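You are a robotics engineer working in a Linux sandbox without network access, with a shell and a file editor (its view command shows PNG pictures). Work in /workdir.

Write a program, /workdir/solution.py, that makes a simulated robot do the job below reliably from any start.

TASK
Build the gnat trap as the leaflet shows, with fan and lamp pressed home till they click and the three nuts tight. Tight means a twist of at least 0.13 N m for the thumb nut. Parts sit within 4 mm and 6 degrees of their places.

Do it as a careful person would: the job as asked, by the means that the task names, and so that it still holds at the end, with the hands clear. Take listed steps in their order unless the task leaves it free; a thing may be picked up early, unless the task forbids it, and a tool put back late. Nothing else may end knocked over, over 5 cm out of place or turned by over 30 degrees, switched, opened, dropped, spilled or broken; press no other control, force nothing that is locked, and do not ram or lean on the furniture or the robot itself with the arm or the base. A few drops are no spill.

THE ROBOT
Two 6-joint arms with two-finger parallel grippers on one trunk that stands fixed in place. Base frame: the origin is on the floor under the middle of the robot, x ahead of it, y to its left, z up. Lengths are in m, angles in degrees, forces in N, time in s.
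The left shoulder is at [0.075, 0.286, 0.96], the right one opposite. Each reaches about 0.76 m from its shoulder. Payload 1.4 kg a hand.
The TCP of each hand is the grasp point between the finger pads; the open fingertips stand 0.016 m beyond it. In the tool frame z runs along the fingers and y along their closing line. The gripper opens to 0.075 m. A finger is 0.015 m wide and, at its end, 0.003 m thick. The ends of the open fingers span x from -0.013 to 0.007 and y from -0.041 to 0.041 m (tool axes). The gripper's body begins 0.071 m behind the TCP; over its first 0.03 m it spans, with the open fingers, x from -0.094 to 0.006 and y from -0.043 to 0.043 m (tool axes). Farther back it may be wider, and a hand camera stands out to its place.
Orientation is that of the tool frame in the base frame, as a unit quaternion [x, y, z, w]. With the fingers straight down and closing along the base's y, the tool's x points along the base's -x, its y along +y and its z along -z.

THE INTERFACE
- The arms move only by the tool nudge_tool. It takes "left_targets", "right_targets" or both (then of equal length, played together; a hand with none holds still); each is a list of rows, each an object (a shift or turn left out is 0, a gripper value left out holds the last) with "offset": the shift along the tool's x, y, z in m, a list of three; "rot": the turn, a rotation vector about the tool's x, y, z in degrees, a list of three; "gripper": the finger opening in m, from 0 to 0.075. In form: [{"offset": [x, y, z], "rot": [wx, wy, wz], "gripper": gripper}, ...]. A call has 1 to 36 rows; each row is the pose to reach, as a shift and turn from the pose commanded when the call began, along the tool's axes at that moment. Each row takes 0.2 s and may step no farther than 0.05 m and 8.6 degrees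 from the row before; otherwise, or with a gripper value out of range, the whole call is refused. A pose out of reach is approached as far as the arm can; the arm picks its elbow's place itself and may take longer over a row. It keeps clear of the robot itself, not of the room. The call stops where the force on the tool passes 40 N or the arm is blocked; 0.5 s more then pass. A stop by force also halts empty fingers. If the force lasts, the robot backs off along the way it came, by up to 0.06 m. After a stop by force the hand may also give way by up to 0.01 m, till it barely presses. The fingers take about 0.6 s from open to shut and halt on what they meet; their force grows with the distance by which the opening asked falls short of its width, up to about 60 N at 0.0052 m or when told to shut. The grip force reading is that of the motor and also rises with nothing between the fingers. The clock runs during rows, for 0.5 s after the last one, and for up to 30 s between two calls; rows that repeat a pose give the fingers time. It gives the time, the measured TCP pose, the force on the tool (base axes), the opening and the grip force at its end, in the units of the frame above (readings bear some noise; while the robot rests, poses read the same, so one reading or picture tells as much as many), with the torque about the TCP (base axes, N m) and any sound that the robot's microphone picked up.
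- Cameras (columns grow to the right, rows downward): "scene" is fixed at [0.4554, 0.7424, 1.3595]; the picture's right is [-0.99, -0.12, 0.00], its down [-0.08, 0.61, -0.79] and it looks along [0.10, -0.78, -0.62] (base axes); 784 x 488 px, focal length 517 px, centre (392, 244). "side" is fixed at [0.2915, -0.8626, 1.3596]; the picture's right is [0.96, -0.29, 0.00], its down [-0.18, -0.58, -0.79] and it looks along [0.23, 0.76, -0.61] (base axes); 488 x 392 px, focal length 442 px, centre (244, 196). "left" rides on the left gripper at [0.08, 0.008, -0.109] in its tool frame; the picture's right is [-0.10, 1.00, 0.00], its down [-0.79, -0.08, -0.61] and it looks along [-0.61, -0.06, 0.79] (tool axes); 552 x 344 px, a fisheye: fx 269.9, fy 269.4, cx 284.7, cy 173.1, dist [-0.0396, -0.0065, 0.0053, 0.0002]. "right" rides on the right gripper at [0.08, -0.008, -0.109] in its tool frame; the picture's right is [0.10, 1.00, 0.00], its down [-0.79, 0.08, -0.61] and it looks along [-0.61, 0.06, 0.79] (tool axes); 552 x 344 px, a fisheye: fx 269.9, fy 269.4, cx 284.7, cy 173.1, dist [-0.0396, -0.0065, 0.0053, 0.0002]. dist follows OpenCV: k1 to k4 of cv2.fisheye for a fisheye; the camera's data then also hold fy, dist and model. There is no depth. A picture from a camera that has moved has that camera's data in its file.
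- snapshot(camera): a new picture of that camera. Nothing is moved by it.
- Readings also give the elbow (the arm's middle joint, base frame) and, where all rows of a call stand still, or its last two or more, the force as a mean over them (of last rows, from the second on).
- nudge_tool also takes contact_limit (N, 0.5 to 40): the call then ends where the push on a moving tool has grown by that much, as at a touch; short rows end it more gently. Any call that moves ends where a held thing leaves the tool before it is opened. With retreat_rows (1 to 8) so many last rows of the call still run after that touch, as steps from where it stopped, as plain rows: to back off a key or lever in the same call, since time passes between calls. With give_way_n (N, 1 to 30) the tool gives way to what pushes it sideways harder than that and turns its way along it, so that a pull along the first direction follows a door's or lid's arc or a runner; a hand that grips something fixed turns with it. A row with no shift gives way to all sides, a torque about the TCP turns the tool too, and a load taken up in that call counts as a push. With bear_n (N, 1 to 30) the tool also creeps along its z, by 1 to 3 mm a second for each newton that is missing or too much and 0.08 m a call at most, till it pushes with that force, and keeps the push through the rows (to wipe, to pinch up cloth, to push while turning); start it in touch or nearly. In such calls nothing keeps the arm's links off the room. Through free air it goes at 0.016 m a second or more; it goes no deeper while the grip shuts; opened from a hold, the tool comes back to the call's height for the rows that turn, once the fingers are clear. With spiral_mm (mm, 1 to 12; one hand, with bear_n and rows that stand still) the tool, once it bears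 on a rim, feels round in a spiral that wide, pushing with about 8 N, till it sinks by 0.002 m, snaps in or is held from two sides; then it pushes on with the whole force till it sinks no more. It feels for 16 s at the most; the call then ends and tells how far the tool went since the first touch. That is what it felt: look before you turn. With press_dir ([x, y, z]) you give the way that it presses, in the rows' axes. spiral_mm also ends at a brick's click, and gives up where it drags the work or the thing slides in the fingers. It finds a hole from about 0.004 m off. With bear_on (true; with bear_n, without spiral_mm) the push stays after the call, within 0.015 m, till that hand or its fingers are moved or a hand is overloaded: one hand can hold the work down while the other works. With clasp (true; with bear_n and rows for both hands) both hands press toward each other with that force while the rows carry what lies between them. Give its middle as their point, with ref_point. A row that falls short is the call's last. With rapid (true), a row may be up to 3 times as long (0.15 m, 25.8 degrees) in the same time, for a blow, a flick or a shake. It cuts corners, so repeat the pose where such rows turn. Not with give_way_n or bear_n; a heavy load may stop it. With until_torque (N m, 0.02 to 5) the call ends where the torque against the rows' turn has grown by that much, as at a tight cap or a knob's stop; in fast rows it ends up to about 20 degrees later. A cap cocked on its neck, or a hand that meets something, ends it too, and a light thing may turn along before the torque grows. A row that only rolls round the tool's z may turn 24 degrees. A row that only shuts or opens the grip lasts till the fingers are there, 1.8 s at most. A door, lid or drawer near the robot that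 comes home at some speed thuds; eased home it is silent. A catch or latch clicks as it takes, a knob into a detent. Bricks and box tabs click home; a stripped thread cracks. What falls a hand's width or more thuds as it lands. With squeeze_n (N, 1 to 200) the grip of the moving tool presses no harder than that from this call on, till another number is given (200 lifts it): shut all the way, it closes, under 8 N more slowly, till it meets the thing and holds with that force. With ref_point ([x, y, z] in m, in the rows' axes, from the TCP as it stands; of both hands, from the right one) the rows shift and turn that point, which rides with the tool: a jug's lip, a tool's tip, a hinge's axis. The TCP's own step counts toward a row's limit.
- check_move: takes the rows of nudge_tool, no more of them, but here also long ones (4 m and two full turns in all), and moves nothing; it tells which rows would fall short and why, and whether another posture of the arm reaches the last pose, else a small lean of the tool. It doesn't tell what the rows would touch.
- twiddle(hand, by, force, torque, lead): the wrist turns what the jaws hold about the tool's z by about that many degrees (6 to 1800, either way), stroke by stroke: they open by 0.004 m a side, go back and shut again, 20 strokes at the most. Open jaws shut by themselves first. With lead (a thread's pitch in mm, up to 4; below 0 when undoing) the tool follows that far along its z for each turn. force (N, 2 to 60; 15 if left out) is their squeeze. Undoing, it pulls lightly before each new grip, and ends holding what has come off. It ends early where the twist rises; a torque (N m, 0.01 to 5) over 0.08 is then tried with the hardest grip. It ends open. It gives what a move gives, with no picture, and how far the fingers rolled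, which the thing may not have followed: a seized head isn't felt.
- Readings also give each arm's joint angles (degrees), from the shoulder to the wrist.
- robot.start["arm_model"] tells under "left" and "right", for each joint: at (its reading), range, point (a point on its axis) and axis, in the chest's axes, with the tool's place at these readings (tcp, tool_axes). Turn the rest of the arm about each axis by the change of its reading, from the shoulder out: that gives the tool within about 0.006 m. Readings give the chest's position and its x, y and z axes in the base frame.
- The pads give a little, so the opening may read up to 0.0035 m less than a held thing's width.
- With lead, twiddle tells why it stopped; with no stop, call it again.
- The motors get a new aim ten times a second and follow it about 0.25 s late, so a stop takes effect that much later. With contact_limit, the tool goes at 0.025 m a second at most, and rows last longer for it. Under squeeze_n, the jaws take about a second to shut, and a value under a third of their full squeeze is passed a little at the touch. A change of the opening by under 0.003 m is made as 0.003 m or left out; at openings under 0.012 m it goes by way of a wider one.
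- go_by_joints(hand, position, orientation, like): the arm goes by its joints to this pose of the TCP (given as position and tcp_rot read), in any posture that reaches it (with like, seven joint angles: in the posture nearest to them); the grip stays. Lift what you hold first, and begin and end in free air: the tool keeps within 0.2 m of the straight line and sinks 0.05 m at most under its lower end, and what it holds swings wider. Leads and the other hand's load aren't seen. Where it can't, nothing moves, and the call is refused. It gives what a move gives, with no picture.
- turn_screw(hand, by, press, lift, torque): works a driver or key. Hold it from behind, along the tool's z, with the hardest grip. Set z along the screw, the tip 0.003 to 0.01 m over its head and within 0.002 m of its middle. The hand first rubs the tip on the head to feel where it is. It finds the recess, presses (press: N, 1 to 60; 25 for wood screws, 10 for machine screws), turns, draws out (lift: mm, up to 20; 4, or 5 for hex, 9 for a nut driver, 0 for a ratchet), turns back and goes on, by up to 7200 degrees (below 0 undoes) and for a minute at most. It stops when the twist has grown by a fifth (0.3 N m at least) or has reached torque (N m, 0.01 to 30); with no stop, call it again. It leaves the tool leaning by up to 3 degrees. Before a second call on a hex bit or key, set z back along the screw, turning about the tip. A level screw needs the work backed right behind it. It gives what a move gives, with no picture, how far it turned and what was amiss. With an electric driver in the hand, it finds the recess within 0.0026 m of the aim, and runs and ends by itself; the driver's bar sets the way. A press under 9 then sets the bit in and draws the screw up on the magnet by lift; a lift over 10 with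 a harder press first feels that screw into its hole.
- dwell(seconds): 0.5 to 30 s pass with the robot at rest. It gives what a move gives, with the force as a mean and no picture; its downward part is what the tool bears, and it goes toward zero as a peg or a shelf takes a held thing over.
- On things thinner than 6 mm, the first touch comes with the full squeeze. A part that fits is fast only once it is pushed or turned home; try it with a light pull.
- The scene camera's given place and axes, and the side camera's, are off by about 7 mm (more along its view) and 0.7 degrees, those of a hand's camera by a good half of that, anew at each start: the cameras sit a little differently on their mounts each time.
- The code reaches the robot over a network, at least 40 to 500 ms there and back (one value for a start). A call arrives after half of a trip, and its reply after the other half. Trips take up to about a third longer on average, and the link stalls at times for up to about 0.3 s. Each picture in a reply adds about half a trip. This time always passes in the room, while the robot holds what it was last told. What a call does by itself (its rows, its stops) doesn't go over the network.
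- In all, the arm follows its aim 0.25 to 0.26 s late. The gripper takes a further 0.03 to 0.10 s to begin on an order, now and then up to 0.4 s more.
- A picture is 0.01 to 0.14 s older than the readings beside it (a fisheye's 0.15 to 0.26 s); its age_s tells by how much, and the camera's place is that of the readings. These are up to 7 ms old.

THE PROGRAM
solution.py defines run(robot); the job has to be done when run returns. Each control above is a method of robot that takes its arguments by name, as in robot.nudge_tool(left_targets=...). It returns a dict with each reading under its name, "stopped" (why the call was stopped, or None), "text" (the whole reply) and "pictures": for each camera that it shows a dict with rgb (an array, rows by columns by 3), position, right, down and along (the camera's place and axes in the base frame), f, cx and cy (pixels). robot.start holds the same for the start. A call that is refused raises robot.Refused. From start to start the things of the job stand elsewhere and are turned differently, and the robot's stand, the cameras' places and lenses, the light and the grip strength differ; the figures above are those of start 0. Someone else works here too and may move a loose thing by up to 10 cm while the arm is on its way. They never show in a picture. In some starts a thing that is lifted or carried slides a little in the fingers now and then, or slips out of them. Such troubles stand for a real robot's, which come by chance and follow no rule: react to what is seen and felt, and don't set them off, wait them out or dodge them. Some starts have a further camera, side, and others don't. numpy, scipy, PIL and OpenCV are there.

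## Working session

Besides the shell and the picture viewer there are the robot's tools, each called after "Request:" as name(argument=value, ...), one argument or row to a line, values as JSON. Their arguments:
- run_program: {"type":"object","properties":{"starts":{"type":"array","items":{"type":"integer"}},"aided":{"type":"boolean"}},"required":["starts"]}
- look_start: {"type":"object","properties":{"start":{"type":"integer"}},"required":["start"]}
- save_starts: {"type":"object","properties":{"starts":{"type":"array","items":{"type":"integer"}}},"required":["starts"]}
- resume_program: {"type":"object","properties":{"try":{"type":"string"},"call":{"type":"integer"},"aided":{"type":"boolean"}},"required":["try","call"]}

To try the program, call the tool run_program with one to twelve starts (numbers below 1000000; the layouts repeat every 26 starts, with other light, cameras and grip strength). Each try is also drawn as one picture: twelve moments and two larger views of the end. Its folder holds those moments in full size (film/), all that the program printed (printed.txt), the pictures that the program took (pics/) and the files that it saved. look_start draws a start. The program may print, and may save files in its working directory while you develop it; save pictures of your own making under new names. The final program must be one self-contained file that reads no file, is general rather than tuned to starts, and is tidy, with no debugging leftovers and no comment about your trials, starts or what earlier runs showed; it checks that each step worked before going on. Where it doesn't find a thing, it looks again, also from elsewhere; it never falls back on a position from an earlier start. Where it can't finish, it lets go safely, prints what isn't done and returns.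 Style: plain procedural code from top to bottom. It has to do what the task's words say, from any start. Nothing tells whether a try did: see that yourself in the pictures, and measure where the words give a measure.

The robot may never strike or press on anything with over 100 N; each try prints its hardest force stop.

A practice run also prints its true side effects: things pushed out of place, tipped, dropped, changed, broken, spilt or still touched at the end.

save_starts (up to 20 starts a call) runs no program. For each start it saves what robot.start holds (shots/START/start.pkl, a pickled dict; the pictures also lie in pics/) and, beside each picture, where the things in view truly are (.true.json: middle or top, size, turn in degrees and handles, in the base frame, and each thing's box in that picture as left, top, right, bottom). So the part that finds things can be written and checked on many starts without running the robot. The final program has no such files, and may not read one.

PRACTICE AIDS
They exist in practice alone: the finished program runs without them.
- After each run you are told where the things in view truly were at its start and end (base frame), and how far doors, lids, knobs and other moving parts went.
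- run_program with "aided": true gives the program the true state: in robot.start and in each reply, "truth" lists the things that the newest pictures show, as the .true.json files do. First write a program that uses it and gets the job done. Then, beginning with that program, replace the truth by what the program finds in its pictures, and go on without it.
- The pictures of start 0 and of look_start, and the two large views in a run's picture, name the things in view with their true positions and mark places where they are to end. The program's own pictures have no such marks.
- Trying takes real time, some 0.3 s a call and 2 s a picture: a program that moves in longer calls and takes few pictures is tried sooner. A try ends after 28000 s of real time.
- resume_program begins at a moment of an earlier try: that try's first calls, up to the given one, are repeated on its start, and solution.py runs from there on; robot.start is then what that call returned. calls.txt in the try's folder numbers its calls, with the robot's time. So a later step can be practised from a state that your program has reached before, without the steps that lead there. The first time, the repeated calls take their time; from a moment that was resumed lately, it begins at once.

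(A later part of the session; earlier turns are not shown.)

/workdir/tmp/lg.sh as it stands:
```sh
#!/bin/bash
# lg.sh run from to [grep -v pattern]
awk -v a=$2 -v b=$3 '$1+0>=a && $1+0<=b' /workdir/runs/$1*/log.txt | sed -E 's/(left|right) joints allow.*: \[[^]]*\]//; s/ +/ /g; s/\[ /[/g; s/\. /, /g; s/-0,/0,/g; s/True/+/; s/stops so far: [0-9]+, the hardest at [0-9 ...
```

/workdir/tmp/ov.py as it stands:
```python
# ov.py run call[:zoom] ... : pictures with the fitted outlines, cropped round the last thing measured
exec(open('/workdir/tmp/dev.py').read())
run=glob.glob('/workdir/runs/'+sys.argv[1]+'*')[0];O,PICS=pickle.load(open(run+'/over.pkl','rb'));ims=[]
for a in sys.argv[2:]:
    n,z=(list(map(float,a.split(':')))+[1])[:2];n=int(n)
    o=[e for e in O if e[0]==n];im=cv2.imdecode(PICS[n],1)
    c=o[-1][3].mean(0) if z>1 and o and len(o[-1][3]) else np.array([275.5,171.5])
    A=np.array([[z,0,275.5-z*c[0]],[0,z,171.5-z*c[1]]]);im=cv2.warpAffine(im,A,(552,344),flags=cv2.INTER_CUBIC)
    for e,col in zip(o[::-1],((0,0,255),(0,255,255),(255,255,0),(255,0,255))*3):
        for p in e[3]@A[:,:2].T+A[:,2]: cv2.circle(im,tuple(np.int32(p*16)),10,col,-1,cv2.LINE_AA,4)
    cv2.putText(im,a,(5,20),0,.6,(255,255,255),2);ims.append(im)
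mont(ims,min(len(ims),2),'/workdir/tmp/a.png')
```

View /workdir/tmp/a.png

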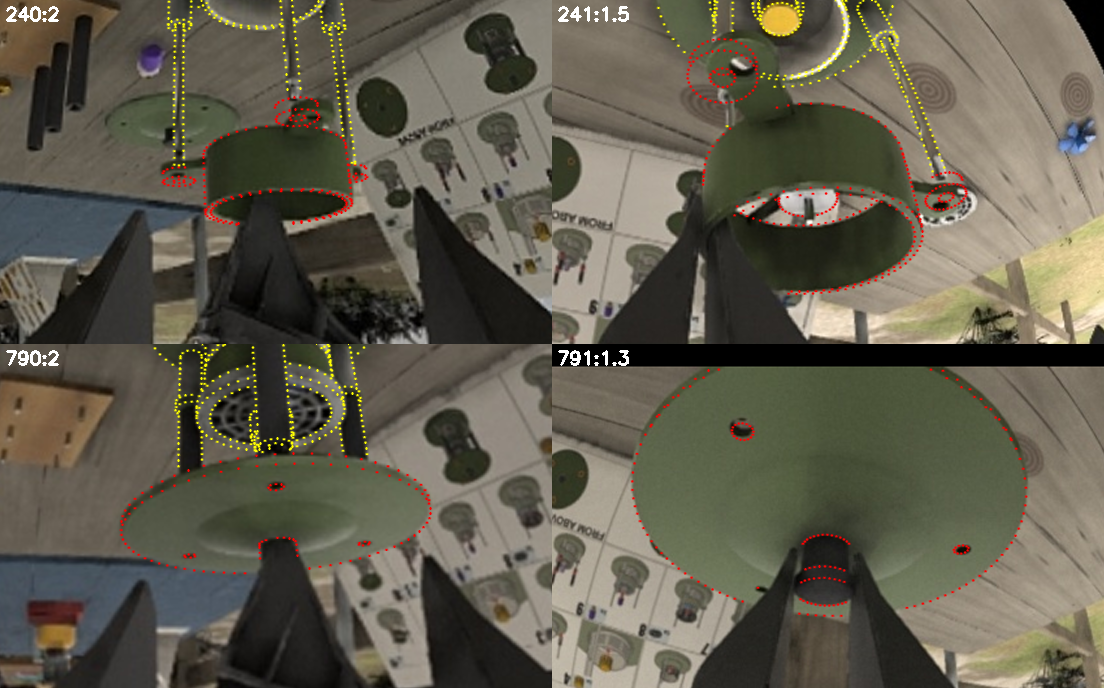

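```bash
cd /workdir && W=120 tmp/lg.sh 027_start40 420 600 " see | lag |find" | grep -E "plan|held|down|seen" | sed -E 's/held short[0-9]+ //; s/\| still/s/' | cut -c1-64 | head -30 | paste -sd'|' | sed 's/| */|/g'; W=130 tmp/lg.sh 027_start39 217 228 | grep "see "; grep -h "find duct" runs/027_start39/log.txt | head -2
```

```text
 421 SLID [0.7 0.3 -5.7 0, -18.3 0, ] 0.9 s 0.53|429 [-0.1 0.4 0.4 0.3 0.2 -0.4] 0.68 0.92 s 0.68 0.92|432 [0, 0.1 0, 0.1 0.1 -0.2] 0.48 0.91 s 0.48 0.91|434 down 142 [-0.3 -0.4 -0.7] 1.0|435 down 129 [0.2 0.6 2.8] 3.2|436 down 94 [2.3 1.8 5.6] 3.7|439 [-0.2 0, 0.2 0.1 -0.2 -0.2] 0.68 0.94 s 0.68 0.94|441 down 142 [1.9 1.8 2.4] -0.1|442 down 129 [2.2 1.7 0.4] 0.0|443 down 94 [2.8 1.1 2.8] 1.0|444 down 54 [2.3 1.8 2.3] 1.0|445 down 22.5 [2.1 2.2 3.7] 0.2|449 seen [+] [3.8 0.1 -0.4 0.6 1.3 0, ]|451 plan short 18 left 68 1.3|462 SLID [-2.4 1, 0.6 0.1 -7.4 -0.1] 0.84 s 0.79|465 [-0.3 -0.4 0.9 0, 1.4 0.1] 0.74 s 0.74|472 SLID [2.7 0.3 -2.7 0.3 9.3 -0.7] 0.85 0.84 s 0.21 0.65|476 [0.4 0, -0.2 0, 0, -0.1] 0.82 s 0.82|482 SLID [-0.8 -0.4 -1.2 -0.2 -5.8 0.4] 0.7 0.85 s 0.6 0.78|486 SLID [-1.7 0, -2.2 0.3 -14.1 -0.4] 0.86 s 0.75|493 SLID [2.5 0.3 1.9 0.2 15.2 -0.3] 0.79 0.8 s 0.28 0.82|497 SLID [0.2 -0.5 -5.3 -0.6 -15.2 0.9] 0.84 s 0.72|504 [-0.5 0, 0.1 0.1 -0.1 -0.2] 0.54 0.86 s 0.54 0.86|507 SLID [1.1 0.1 3, 0, 9.3 0, ] 0.82 0.76 s 0.5 0.84|511 SLID [-1.6 0.1 -1.5 0.2 -9.4 -0.2] 0.86 s 0.76|518 SLID [1.3 -0.1 1.5 -0.1 10.4 0.1] 0.61 0.72 s 0.36 0.84|522 SLID [-0.5 -0.2 -2.4 -0.4 -10.2 0.5] 0.84 s 0.72|529 SLID [1.4 -0.1 3.4 -0.3 14.3 0.4] 0.84 0.75 s 0.4 0.84|533 SLID [2.4 0.8 -7.1 0.5 -14.3 -0.5] 0.9 s 0.81|541 SLID [-1.5 -0.4 6.1 0.1 8.9 -0.4] 0.64 0.73 s 0.48 0.75
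 220 see r220 duct + 0.78 264 [-0.1 -0.6 0.8 -0.1 0, 0, ] chi 0
 222 see r222 duct + 0.75 346 [-0.2 -1.4 1.4 -0.2 -0.1 0, ] chi 1
 224 see r224 duct + 0.70 329 [-0.6 0.1 -0.2 0, 0, -0.2] chi 1
  40   find duct 0.98 [529.1  59.1  -0.5] 1.0
 394   find duct 0.94 [ 594.2 -262.    -0.6] 1.0
```

```bash
cd /workdir && python3 tmp/ov.py 027_start40 528:5 529:3.5 533:3.5 522:3.5
```

```text
(no output)
```

View /workdir/tmp/a.png

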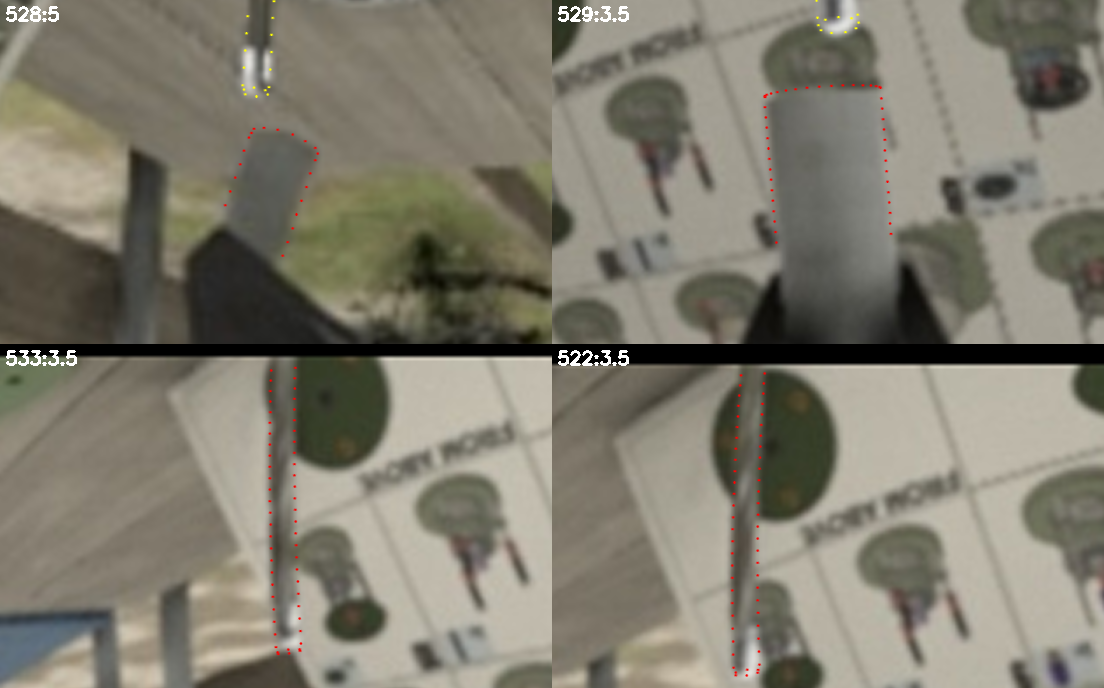

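```bash
cd /workdir && n=$(grep "plan nut" runs/027_start40/log.txt | head -1 | awk '{print $1}'); W=140 tmp/lg.sh 027_start40 $((n+20)) 1003 " lag |find|see .* base" | cut -c1-110 | head -60 | sed -E 's/ t[0-9]+//; s/\| still.*//' | paste -sd'|' | sed 's/| */|/g'
```

```text
 986 held nut12 [-0.3 -0.1 0.3 0, 0, 0, ] 0.98 |986 miss [0.7 0.2 1.3]|987 r 2 z204.3 F [0.8 -0.2 0.6] T0.00 gap20.7/28 |988 r 4 z201.7 F [-2.6 -0.7 0.9] T-0.02 gap20.6/28 |988 down 0.0 [2.4 0.7 1.4] 0.9|988 thread 40|989 r 11 z199.7 F [-0.7 -0.6 -0.4] T-0.05 gap20.6/28 |990 r 2 z199.0 F [-3, -2.9 -0.7] T-0.01 gap26.6/0 |991 r 5 z232.0 F [3.5 1.7 0.4] T0.04 gap26.6/0 |992 see r992 nut12 + 0.85 72 [-0.2 -1.4 1.8 -0.1 9, 0, ] chi 22|992 seen [+] [-0.2 -1.3 1.8 -0.1 9, 0, ]|993 r 2 z242.3 F [-5.6 -2.9 -0.6] T0.02 gap26.6/0 |994 r 27 z282.8 F [1, -0.3 0.8] T0.00 gap26.6/0 |994 == step 16 a nut's tightening real 4164 cpu 552|994 plan turn nut 12 right 55 60.0 -20.0|995 r 2 z282.4 F [0, 0.9 -0.8] T0.01 gap29.6/0 |996 l 2 z280.5 F [-1.2 -0.1 0.2] T-0.03 gap74.8/0 |997 l 22 z288.3 F [-3.9 1.2 -1, ] T-0.02 gap74.8/0 |998 r 25 z230.0 F [-7.9 -0.7 -2.4] T-0.04 gap29.6/0 |999 r 5 z213.7 F [-7.9 -2.1 -0.6] T0.01 gap29.6/0 |1001 see l1000 nut12 + 0.63 27 [0.6 0.3 0.7 0, 0, 0, ] chi 2|1001 see r1001 nut12 None 0.39 80 [0.3 -0.5 -0.6 0.1 0.3 0, ] chi 3|1002 r 5 z201.3 F [-5.2 0.1 -0.8] T0.02 gap29.6/0 |1002 nut z 173.44 0 base [626.9 -36, ] -47.71|1003 r 12 z203.7 F [-4.2 -3.1 0.1] T0.02 gap11.3/31 + 35 |1003 TROUBLE the fingers missed the nut 1640
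```

```bash
cd /workdir && python3 tmp/ov.py 027_start40 986:3 992:3 1000:5 1001:3; grep -hE " (seen|down 0.0|thread)" runs/027_start{35,38,39,41,42}/log.txt | grep -A1 -B1 thread | grep -v "^--" | sed -E 's/ +/ /g; s/^ ?[0-9]+ //; s/\[ /[/g' | paste - - - | cut -c1-130
```

```text
down 0.0 [0.4 -0.9 0.4] 6.3	thread 50	seen [True] [-0.2 -0.4 0.3 -1.2 -1.7 0. ]
down 0.0 [-0.2 -0. 0.6] 4.8	thread 60	seen [True] [-0.2 0.6 0.7 -1.8 0.8 0. ]
down 0.0 [-0. -1.5 -0.6] 4.7	thread 60	seen [True] [-0.7 -0.9 0.3 -2.6 0.9 0. ]
down 0.0 [0.7 0.2 0.5] 2.4	thread 55	seen [True] [-0. -1.1 -0.2 -1.1 1.2 0. ]
down 0.0 [-0.1 -0.4 0.5] 0.1	thread 60	seen [True] [-0.2 -2.2 -0.1 -1.5 -0. 0. ]
down 0.0 [1.1 0.5 -0.6] 4.5	thread 60	seen [True] [1.8 0. -0.1 -2.7 0.1 0. ]
down 0.0 [0.1 -0.2 1.1] 6.4	thread 60	seen [] [0. 0. 0. -0. -0. 0.]
down 0.0 [0.6 -0.4 -0.7] 5.0	thread 60	seen [True] [0.3 -1. 0.2 -4. -0.1 -0. ]
down 0.0 [-0.1 -0.6 -0.7] 3.9	thread 60	seen [True] [0.5 -0.5 -0.1 -2.1 -0.9 0. ]
down 0.0 [0.2 -0.4 0.4] 5.4	thread 60	seen [True] [-1.3 0.8 1.3 -1.7 -0.7 -0. ]
down 0.0 [0.4 0.2 0.3] 5.6	thread 60	seen [True] [0.2 -0.4 0.8 -2.6 -0.6 0. ]
down 0.0 [-1. -0.5 -1.1] 1.7	thread 60	seen [True] [-1.3 -0.3 -0.1 -2.1 1.9 0. ]
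down 0.0 [1.6 -0.8 0. ] 2.5	thread 40	seen [True] [0.5 -1.2 0.2 -2.4 1.3 0. ]
down 0.0 [0.3 -0.5 0.2] 4.4	thread 50	seen [True] [1.6 -2.3 -0.1 -1.7 -1.3 0. ]
down 0.0 [0.1 -0.3 0.5] 6.1	thread 60	seen [True] [0.8 -0.3 0.9 -2.4 1.4 -0. ]
```

View /workdir/tmp/a.png

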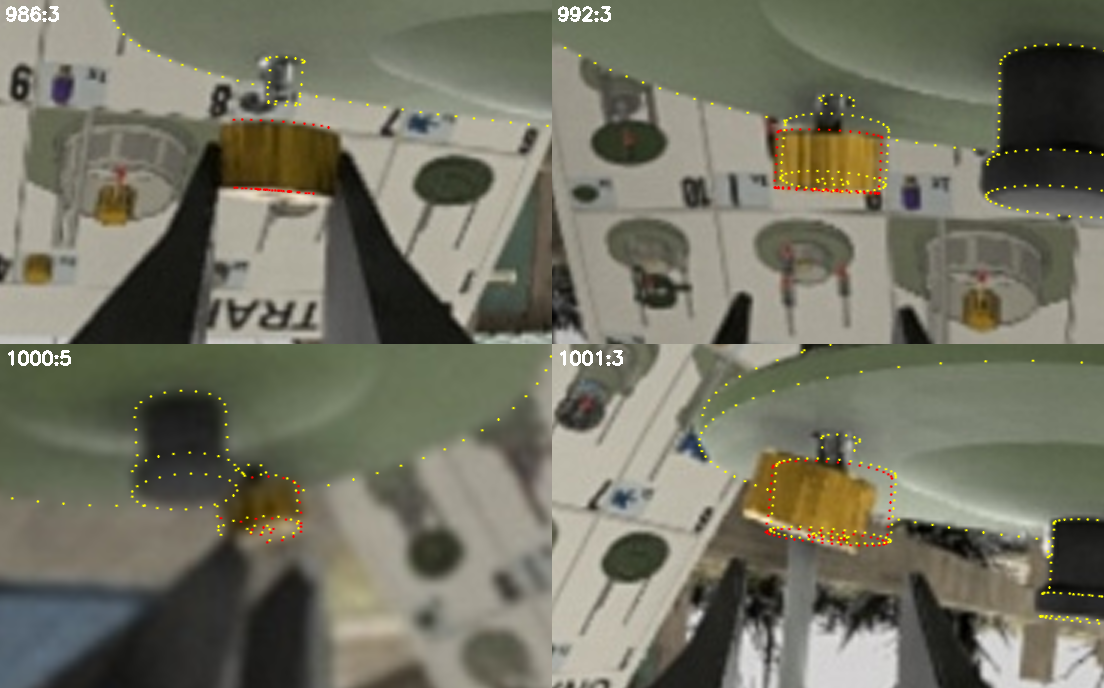

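```bash
cd /workdir; wc -l src/*.py; cat src/a_arm.py src/b_cal.py src/c_shapes.py
```

```text
  119 src/a_arm.py
  145 src/b_cal.py
  159 src/c_shapes.py
  114 src/d_see.py
  174 src/e_find.py
  161 src/f_know.py
  126 src/g_plan.py
  203 src/h_move.py
  161 src/i_hold.py
  315 src/j_task.py
   72 src/k_run.py
 1749 total
"""Builds the gnat trap as its leaflet shows.

Lengths are in mm and angles in degrees. The world frame is the robot's base frame with z
counted from the table top; a pose is a 4 x 4 matrix.
"""
import copy
import itertools
import math
import re
from collections import Counter

import cv2
import numpy as np
from numpy.linalg import inv, norm
from scipy.spatial import ConvexHull
from scipy.spatial.distance import cdist
from scipy.spatial.transform import Rotation

# ------------------------------------------------------------------------------- geometry

X, Y, Z = range(3)


def shift(*offset):
    pose = np.eye(4)
    pose[:3, 3] = np.hstack(offset)
    return pose


def spin(axis, angle):
    pose = np.eye(4)
    i, j = (axis + 1) % 3, (axis + 2) % 3
    pose[i, i] = pose[j, j] = math.cos(math.radians(angle))
    pose[j, i] = math.sin(math.radians(angle))
    pose[i, j] = -pose[j, i]
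    return pose


def screw(step):
    """The pose for a shift and a rotation vector, given as six numbers."""
    pose = shift(step[:3])
    pose[:3, :3] = cv2.Rodrigues(np.radians(step[3:]))[0]
    return pose


def unscrew(pose):
    return np.r_[pose[:3, 3], Rotation.from_matrix(pose[:3, :3]).as_rotvec(degrees=True)]


def apply(pose, points):
    return np.asarray(points) @ pose[:3, :3].T + pose[:3, 3]


def unit(vectors):
    return vectors / (norm(vectors, axis=-1, keepdims=True) + 1e-12)


def bearing(vector):
    return math.degrees(math.atan2(vector[1], vector[0]))


def pointing(heading, pitch, roll=0):
    """Tool axes with the fingers raised by pitch from straight down, toward the heading."""
    return spin(Z, heading) @ spin(Y, -pitch) @ spin(X, roll) @ spin(Y, 180)


def between(start, end, step=20, turn=5):
    """Poses along the straight way from start to end, without the start."""
    way = unscrew(inv(start) @ end)
    count = max(1, math.ceil(max(norm(way[:3]) / step, norm(way[3:]) / turn)))
    return [start @ screw(way * (i + 1) / count) for i in range(count)]


# ------------------------------------------------------------------------------- the arms

TABLE = 720
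SIDE = {'left': 1, 'right': -1}
OTHER = {'left': 'right', 'right': 'left'}
SHOULDER = {hand: np.array([60, 300 * side, 960 - TABLE]) for hand, side in SIDE.items()}
LINKS = np.array([[20, 0, 0], [0, 0, 264], [245, 0, 60], [0, 0, -74], [-44, 0, -166.3]])
LOWEST = np.array([-148, -88, 14, -88, 2, -118])
HIGHEST = np.array([173, 118, 175, 88, 178, 118])


def chain(hand, q, stretch=(0, 0, 0)):
    """Poses of the shoulder, elbow, wrist pitch joint, wrist centre and tool."""
    side = SIDE[hand]
    turns = [spin(Z, -side * q[0]), spin(Y, q[1]), spin(Y, q[2] - 90), spin(Y, q[3] - 90),
             spin(X, side * (q[4] - 90)) @ spin(Z, side * q[5])]
    poses = [shift(SHOULDER[hand])]
    for turn, link, more in zip(turns, LINKS, (0, *stretch, 0)):
        poses.append(poses[-1] @ turn @ shift(link * (1 + more)))
    return poses[1:-1] + [poses[-1] @ spin(Y, 180)]


def joints_for(hand, pose):
    """Joint angles for a tool pose; the elbow's is negative where the pose is too far."""
    side = SIDE[hand]
    wrist = apply(pose, LINKS[4]) - SHOULDER[hand]
    swing = bearing(wrist)
    axes = spin(Z, -swing) @ pose @ spin(Y, 180)
    tilt = math.atan2(axes[0, 2], axes[2, 2])
    out = math.hypot(*wrist[:2]) - 20 + 74 * math.sin(tilt)
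    up = wrist[2] + 74 * math.cos(tilt)
    span, upper, fore = math.hypot(out, up), 264, math.hypot(245, 60)
    bend = math.acos(max(-1, min(1, (span ** 2 - upper ** 2 - fore ** 2) / (2 * upper * fore))))
    lean = math.atan2(out, up) - math.atan2(fore * math.sin(bend), upper + fore * math.cos(bend))
    elbow = bend + math.atan2(60, 245) - max(0, span - upper - fore) / 100
    return np.degrees([-side * math.radians(swing), lean, elbow, tilt + math.pi - lean - elbow,
                       math.pi / 2 - side * math.asin(max(-1, min(1, axes[1, 2]))),
                       side * math.atan2(axes[1, 0], axes[1, 1])])


def slack(q):
    """Degrees left to the nearest joint limit; 2.5 mm left to the full stretch count as one."""
    bend = math.radians(q[2] - LOWEST[2])
    return min(np.delete(q - LOWEST, 2).min(), (HIGHEST - q).min(), 26 * bend ** 2 if bend > 0 else 40 * bend)


# ------------------------------------------------------------------------------- true hand poses

# An arm's errors: joint offsets, joint flex under weight, the shoulder's pose, link lengths,
# the camera's mount, and the joints' play, which changes with every move.
OFFSET, FLEX, STAND, STRETCH = slice(0, 6), slice(6, 10), slice(10, 16), slice(16, 19)
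MOUNT, PLAY, ERRORS = slice(19, 25), slice(25, 31), 31
ERROR_SPREAD = np.r_[[2] * 6, 0.1, 0.15, 0.4, 0.4, 5, 5, 8, 0.8, 0.8, 0.1, 0.002, 0.002, 0.002,
                     3, 3, 3, 0.5, 0.5, 0.5, [0.12] * 6]
CAMERA = {hand: shift(79.7, 8 * side, -108.9) @ spin(Z, 5.6 * side) @ spin(Y, -37.72)
          @ spin(Z, 90) for hand, side in SIDE.items()}


def true_hand(hand, q, errors):
    """The tool's true pose at these joint readings."""
    *joints, tool = chain(hand, q)
    masses = [(1.4, (joints[0] + joints[1])[:3, 3] / 2), (1, (joints[1] + joints[2])[:3, 3] / 2),
              (0.5, joints[2][:3, 3]), (0.4, joints[3][:3, 3]), (0.7, apply(tool, [-35, 0, -110]))]
    axes = [joints[0][:3, Y]] * 3 + [joints[3][:3, X] * SIDE[hand]]
    q = q + errors[OFFSET] + errors[PLAY]
    for i, (joint, axis, first) in enumerate(zip(joints, axes, (0, 1, 3, 4))):
        lever = sum(mass * (place - joint[:3, 3]) for mass, place in masses[first:])
        q[i + 1] += errors[FLEX][i] * (lever[X] * axis[Y] - lever[Y] * axis[X]) / 100
    stand = shift(SHOULDER[hand]) @ screw(errors[STAND]) @ shift(-SHOULDER[hand])
    return stand @ chain(hand, q, errors[STRETCH])[-1]


def true_camera(hand, q, errors):
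    return true_hand(hand, q, errors) @ CAMERA[hand] @ screw(errors[MOUNT])


def sensitivity(place, hand, q, errors):
    """How the hand or camera moves in the world for a unit of each error."""
    back = inv(place(hand, q, errors))
    return np.array([unscrew(place(hand, q, errors + step) @ back)
                     for step in np.eye(ERRORS) * 1e-5]).T / 1e-5


def project(lens, points):
    """Pixels of points given in the camera's frame."""
    across = norm(points[..., :2], axis=-1, keepdims=True) + 1e-9
    angle = np.arctan2(across, points[..., 2:])
    angle = angle * np.polyval([*lens['dist'][::-1], 1], np.minimum(angle, 1.4) ** 2)
    return points[..., :2] / across * angle * [lens['f'], lens['fy']] + [lens['cx'], lens['cy']]


def rays(lens, pixels):
    flat = (pixels - [lens['cx'], lens['cy']]) / [lens['f'], lens['fy']]
    angle = bent = norm(flat, axis=-1, keepdims=True)
    for _ in range(6):
        angle = bent / np.polyval([*lens['dist'][::-1], 1], angle ** 2)
    return np.concatenate([unit(flat) * np.sin(angle), np.cos(angle)], -1)


def features(view, pixels):
    """Rays and looks of the features in a picture that is resampled at these pixels."""
    pixels = pixels.astype(np.float32)
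    grey = cv2.remap(view['rgb'].mean(2), pixels, None, cv2.INTER_CUBIC)
    grey = cv2.GaussianBlur(grey, (0, 0), 0.7) - cv2.GaussianBlur(grey, (0, 0), 8)
    grey = 128 + 50 * grey / np.sqrt(cv2.GaussianBlur(grey ** 2, (0, 0), 8) + 4)
    sift = cv2.SIFT_create(1500, contrastThreshold=0.005, enable_precise_upscale=True)
    points, looks = sift.detectAndCompute(grey.clip(0, 255).astype(np.uint8),
                                          cv2.remap(view['free'], pixels, None, cv2.INTER_NEAREST))
    spots = cv2.remap(pixels, np.float32([[point.pt for point in points]]), None, cv2.INTER_LINEAR)
    return rays(view, spots[0].astype(float)), np.sqrt(looks / looks.sum(1, keepdims=True))


def table_grid(step, height=0):
    along, across = np.arange(220, 860, step), np.arange(-750, 750, step)
    return np.dstack(np.broadcast_arrays(along[:, None], across, height))


def feature_matches(views):
    """For all matched features: the two views' numbers and the two rays."""
    matches = []
    for flatten in (False, True):
        found = []
        for i, view in enumerate(views):
            if flatten:
                table = apply(inv(view['pose']), table_grid(1.25))
                pixels = np.where(norm(table, axis=2, keepdims=True) < 520, project(view, table), -9)
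            else:
                pixels = np.dstack(np.indices(view['free'].shape)[::-1])
            ray, looks = features(view, pixels)
            for j, (other_ray, other_looks) in enumerate(found):
                unlike = 1 - looks @ other_looks.T
                best = unlike.argmin(1)
                first, second = np.partition(unlike, 1, axis=1)[:, :2].T
                good = (unlike.argmin(0)[best] == np.arange(len(best))) & (first < 0.6 * second)
                matches += [(i, j, a, b) for a, b in zip(ray[good], other_ray[best[good]])]
            found.append((ray, looks))
    return [np.array(column) for column in zip(*matches)]


def mismatch(eye_a, ray_a, eye_b, ray_b):
    """In pixels: by how much two rays miss each other, and how far they meet off the table."""
    normal_a, normal_b = np.cross(eye_a - eye_b, ray_a), np.cross(eye_a - eye_b, ray_b)
    miss = (normal_a * ray_b).sum(1) / np.sqrt((normal_a ** 2 + normal_b ** 2).sum(1))
    down_a, down_b = np.maximum(-ray_a[:, 2:], 0.05), np.maximum(-ray_b[:, 2:], 0.05)
    apart = eye_a + ray_a * eye_a[:, 2:] / down_a - eye_b - ray_b * eye_b[:, 2:] / down_b
    along = (apart * unit(np.cross(normal_a, [0, 0, 1]))).sum(1)
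    off = along / np.hypot(eye_a[:, 2:] / down_a ** 2, eye_b[:, 2:] / down_b ** 2)[:, 0]
    return 270 * np.r_[miss, np.where(np.minimum(down_a, down_b)[:, 0] > 0.4, off, 1)]


def calibrate(views):
    """Finds both arms' errors from features seen in several views, and each view's pose.

    Gives the errors, their covariance and the places of the features that agree.
    """
    first, second, ray_a, ray_b = feature_matches(views)
    spread = np.r_[ERROR_SPREAD, ERROR_SPREAD, np.tile(ERROR_SPREAD[PLAY], len(views))]
    slots = [np.r_[np.arange(PLAY.start) + ERRORS * (view['hand'] == 'right'),
                   np.arange(6) + 2 * ERRORS + 6 * i] for i, view in enumerate(views)]
    errors, rows = np.zeros(len(spread)), np.arange(2 * len(first))
    for turn, width in enumerate(np.r_[np.geomspace(25, 0.6, 18), [0.6] * 6]):
        if turn % 6 == 0:
            effect = np.zeros((len(views), 6, len(spread)))
            for view, slot, block in zip(views, slots, effect):
                block[:, slot] = sensitivity(true_camera, view['hand'], view['q'], errors[slot])
        for view, slot in zip(views, slots):
            view['pose'] = true_camera(view['hand'], view['q'], errors[slot])
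        poses = np.array([view['pose'] for view in views])

        def seen(number, ray, step=np.zeros(6)):
            moved = (screw(step) @ poses)[number]
            return moved[:, :3, 3], np.einsum('nij,nj->ni', moved[:, :3, :3], ray)

        a, b = seen(first, ray_a), seen(second, ray_b)
        miss = mismatch(*a, *b)
        slope = np.zeros((len(rows), len(views), 6))
        for k, step in enumerate(np.eye(6) * 1e-4):
            slope[rows, np.tile(first, 2), k] = mismatch(*seen(first, ray_a, step), *b) - miss
            slope[rows, np.tile(second, 2), k] = mismatch(*a, *seen(second, ray_b, step)) - miss
        weight = 1 / (1 + (miss / width) ** 2) ** 2
        weight[len(first):] *= weight[:len(first)] * 0.5
        slope = slope.reshape(len(rows), -1) / 1e-4
        weighted, flat = slope.T * weight / (0.3 + width ** 2), effect.reshape(-1, len(spread))
        covariance = inv(flat.T @ (weighted @ slope) @ flat + np.diag(spread ** -2.0))
        errors -= covariance @ (flat.T @ (weighted @ miss) + errors / spread ** 2)
    normal = np.cross(a[1], b[1])
    depth = (np.cross(b[0] - a[0], b[1]) * normal).sum(1) / (normal ** 2).sum(1)
    points = (a[0] + a[1] * depth[:, None])[(weight[:len(first)] > 0.2) & (norm(normal, axis=1) > 0.15)]
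    return errors[:2 * ERRORS], covariance[:2 * ERRORS, :2 * ERRORS], points


# ------------------------------------------------------------------------------- shapes

UP = np.array([0.0, 0, 1])
ROD_RING, ROD_TOP = 64, 175
WOOD, GREEN, GREY, BLACK, YELLOW, ORANGE, BLUE, VIOLET, GRASS, UNSEEN = range(10)
BLUNT, SIDES, SHARP = range(3)


def steps(low, high, step):
    return np.linspace(low, high, max(2, math.ceil((high - low) / step) + 1))


def circle(radius, step):
    """Directions round the z axis that lie about a step apart at this radius."""
    angle = np.linspace(0, 2 * math.pi, max(6, int(2 * math.pi * radius / step)), endpoint=False)
    return np.c_[np.cos(angle), np.sin(angle), 0 * angle]


def lattice(xs, ys, zs):
    return np.stack(np.meshgrid(xs, ys, zs, indexing='ij'), -1).reshape(-1, 3).astype(float)


def shape(tubes=(), boxes=(), hulls=(), lines=(), fold=0):
    """A solid that stands on its origin and repeats after a turn by fold (0: any turn).

    A tube is (distance from the axis, inner radius, outer radius, bottom, top, colour, which
    of its edges show); off the axis there are three of it. A box is (xs, ys, zs, colour).
    """
    tubes = np.array([(*apply(spin(Z, angle), [ring, 0, 0])[:2], *rest) for ring, *rest in tubes
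                      for angle in ((0, 120, 240) if ring else (0,))]).reshape(-1, 8)
    skin, hulls, lines = [np.zeros((0, 4))], list(hulls), list(lines)
    for x, y, inner, outer, bottom, top, colour, _ in tubes:
        for radius in steps(inner, outer, 6):
            for z in steps(bottom, top, 4) if radius == outer or 0 < inner == radius else (bottom, top):
                skin.append(np.insert(circle(radius, 5) * radius + [x, y, z], 3, colour, axis=1))
    for *sides, colour in boxes:
        hulls.append(lattice(*sides))
        skin.append(np.insert(lattice(*[steps(*side, 6) for side in sides]), 3, colour, axis=1))
        lines += [(a, b) for a in hulls[-1] for b in hulls[-1] if (a == b).sum() == 2 and (a < b).any()]
    skin = np.vstack(skin)
    corners = np.vstack([skin[:, :3]] + hulls)
    return {'tubes': tubes, 'lines': np.array(lines, float), 'fold': fold,
            'skin': skin[:, :3], 'paint': skin[:, 3].astype(int),
            'corners': corners[ConvexHull(corners).vertices], 'bounds': (corners.min(0), corners.max(0)),
            'hulls': [np.unique(ConvexHull(hull).equations.round(6), axis=0) for hull in hulls]}


def path(*points):
    return list(zip(points, points[1:]))


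BLADE = [(8, -4.6), (27.7, -9.6), (32.2, -7.2), (32.2, 7.2), (27.7, 9.6), (8, 4.6)]
BLADES = [[apply(spin(Z, 72 * i) @ shift(0, 0, 4.2) @ spin(X, 17), np.insert(BLADE, 2, face, axis=1))
           for face in (0.6, -0.7)] for i in range(5)]
SHAPES = {
    'base': shape([(0, 0, 82, 0, 23, GREEN, SHARP), (0, 42.5, 45.6, 24, 30, GREEN, SHARP),
                   (ROD_RING, 0, 3, 24, ROD_TOP, UNSEEN, SHARP)], fold=120),
    'roof': shape([(0, 0, 88, 0, 5, GREEN, SHARP), (0, 0, 38, 5, 10, GREEN, BLUNT),
                   (0, 0, 10.5, 12, 28, BLACK, SHARP), (0, 0, 12, 28, 33, BLACK, SHARP),
                   (ROD_RING, 0, 3.6, 0, 5, UNSEEN, SHARP)], fold=120),
    'duct': shape([(0, 38, 41, 0, 34, GREEN, SHARP), (0, 0, 11.6, 0, 11, UNSEEN, SHARP),
                   (0, 0, 1.5, 11, 20, UNSEEN, BLUNT), (ROD_RING, 3.6, 10, 0, 6, GREEN, SHARP),
                   (49, 0, 8, 0, 6, GREEN, BLUNT)], fold=120),
    'rack': shape([], [((-52, 52), (-75, 75), (0, 10), ORANGE)], fold=180),
    'block': shape([(0, 0, 7, 0, 20, UNSEEN, SHARP)], [((-25, 25), (-30, 30), (0, 20), ORANGE)], fold=180),
    'leaflet': shape([], [((0, 40), (-235, 235), (0, 320), UNSEEN)]),
    'grid': shape([(0, 37.8, 46, 0, 9, GREY, SHARP), (0, 6.9, 13, 9, 24, GREY, SHARP),
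                   (0, 13, 37.8, 7, 9, UNSEEN, BLUNT)]),
    'cup': shape([(0, 38, 41, 0, 40, GREY, SHARP), (0, 13.2, 16.6, 4, 10.5, GREY, SHARP),
                  (0, 0, 38, 0, 4, GREY, BLUNT)]),
    'rotor': shape([(0, 0, 7.7, 0, 19.5, BLUE, SHARP), (0, 8, 28, 3, 5, BLUE, BLUNT),
                    (0, 8, 32, 1, 7, UNSEEN, BLUNT)], hulls=[np.vstack(faces) for faces in BLADES],
                   lines=[line for top, _ in BLADES for line in path(*top)], fold=72),
    'lamp': shape([(0, 0, 10, 21, 40, VIOLET, SIDES), (0, 0, 6, 40, 45, VIOLET, BLUNT),
                   (0, 0, 11, 13, 21, UNSEEN, SHARP), (0, 0, 6, 0, 13, YELLOW, SHARP)]),
    'lure': shape([(0, 0, 12.5, 0, 24, YELLOW, SHARP)]),
    'nut': shape([(0, 3.3, 11, 0, 12, YELLOW, SHARP)]),
    'long': shape([(0, 3.4, 8, 0, 88, BLACK, SHARP)]),
    'short': shape([(0, 3.4, 8, 0, 44, GREY, SHARP)]),
}
# The discs only stand for the blades' colour and bulk; they hide nothing.
SHAPES['rotor']['tubes'] = SHAPES['rotor']['tubes'][:1]

# A finger, from its pad outward; its sections are (far edge, thickness, z).
SECTIONS = [(-4, 2.6, 16), (-21, 5.1, 0), (-35, 7.7, -14), (-55, 16, -32), (-92, 22, -46), (-92, 24, -70)]
FINGER = shape(hulls=[np.vstack([lattice((x, 6.5), (0, y), [z]) for x, y, z in SECTIONS[i:j]])
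                      for i, j in ((0, 2), (1, 3), (2, 4), (3, 6))],
               lines=path((6, 2.9, 12), (6, 5.1, 0), (6, 7.7, -14), (6, 21, -45))
               + path((-6, 0.6, 14), (-21, 0.9, 0), (-40, 2.4, -20)))
PALM = shape(hulls=[lattice((-94, 7), (-43, 43), (-86, -59)),
                    np.vstack([circle(31, 24) * 31 + [-44, 0, z] for z in (-80, -197)]),
                    lattice((-15, 20), (-8, 8), (-126, -114))])
STALK = shape(hulls=[lattice((20, 80), (-12, 12), (-126, -114)),
                     np.vstack([lattice([x], (-22, 22), [z]) for x, z in
                                ((72, -104), (90, -101), (104, -122), (90, -138), (72, -136))])])


def hand_bodies(pose, gap):
    finger = shift(0, gap / 2, 0)
    return [(FINGER, pose @ finger), (FINGER, pose @ np.diag([1, -1, 1, 1]) @ finger),
            (PALM, pose), (STALK, pose)]


def distance(solid, points):
    """How far each point lies outside the solid, at least."""
    tubes = solid['tubes']
    radial = norm(points[:, None, :2] - tubes[:, :2], axis=2)
    across = np.maximum(radial - tubes[:, 3], np.where(tubes[:, 2] > 0, tubes[:, 2] - radial, -99))
    along = np.maximum(tubes[:, 4] - points[:, 2:], points[:, 2:] - tubes[:, 5])
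    faces = [(planes[:, :3] @ points.T + planes[:, 3:]).max(0) for planes in solid['hulls']]
    return np.vstack([np.maximum(across, along).T] + faces).min(0)


def blocked(solid, points, eye, margin):
    """Whether the solid, grown by the margin, lies between each point and the eye."""
    way = eye - points + 1e-9
    x, y, inner, outer, bottom, top = solid['tubes'].T[:6, :, None]
    ends = (np.array([bottom - margin, top + margin]) - points[:, Z]) / way[:, Z]
    enter, leave = ends.min(0).clip(0, 1), ends.max(0).clip(0, 1)
    x, y = points[:, X] - x, points[:, Y] - y
    nearest = -(x * way[:, X] + y * way[:, Y]) / (way[:, :2] ** 2).sum(1)
    radial = [np.hypot(x + at * way[:, X], y + at * way[:, Y])
              for at in (enter, leave, nearest.clip(enter, leave))]
    hit = ((enter < leave) & (radial[2] < outer + margin)
           & (np.maximum(*radial[:2]) > inner - margin)).any(0)
    for planes in solid['hulls']:
        rate = planes[:, :3] @ way.T + 1e-12
        at = (margin - planes[:, 3:] - planes[:, :3] @ points.T) / rate
        hit |= np.where(rate < 0, at, 0).max(0).clip(0) < np.where(rate > 0, at, 1).min(0).clip(max=1)
    return hit


def hidden(bodies, points, eye, margin):
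    hit = np.zeros(len(points), bool)
    for solid, pose in bodies:
        hit |= blocked(solid, apply(inv(pose), points), apply(inv(pose), eye), margin)
    return hit


def outline(solid, eye):
    """Points on the edges that show from the eye, with their tangents and outward directions."""
    edges = []
    for x, y, inner, outer, bottom, top, _, shows in solid['tubes'][solid['tubes'][:, 7] != BLUNT]:
        step = norm(eye - [x, y, (bottom + top) / 2]) / 90
        for radius, sign in ((outer, 1), (inner, -1))[:1 + (inner > 0)] if shows == SHARP else ():
            radial = circle(radius, max(step, math.sqrt(step * radius / 5)))
            edges += [(radial * radius + [x, y, z], np.cross(UP, radial), sign * radial + up * UP)
                      for z, up in ((bottom, -1), (top, 1))]
        away = norm(eye[:2] - [x, y])
        for side in (-1, 1) if away > outer and top - bottom > 7 else ():
            radial = spin(Z, bearing(eye[:2] - [x, y]) + side * math.degrees(math.acos(outer / away)))[:3, X]
            heights = steps(bottom + 1.5, top - 1.5, step ** 2 * 90 / away)
            edges.append((radial * outer + [x, y, 0] + np.outer(heights, UP), UP, radial))
    for a, b in solid['lines']:
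        count = math.ceil(norm(b - a) / norm(eye - a) * 70)
        edges.append((a + np.outer(np.arange(count) + 0.5, b - a) / count, unit(b - a), 0))
    return [np.vstack(column) for column in zip(*[np.broadcast_arrays(*edge) for edge in edges])]
```

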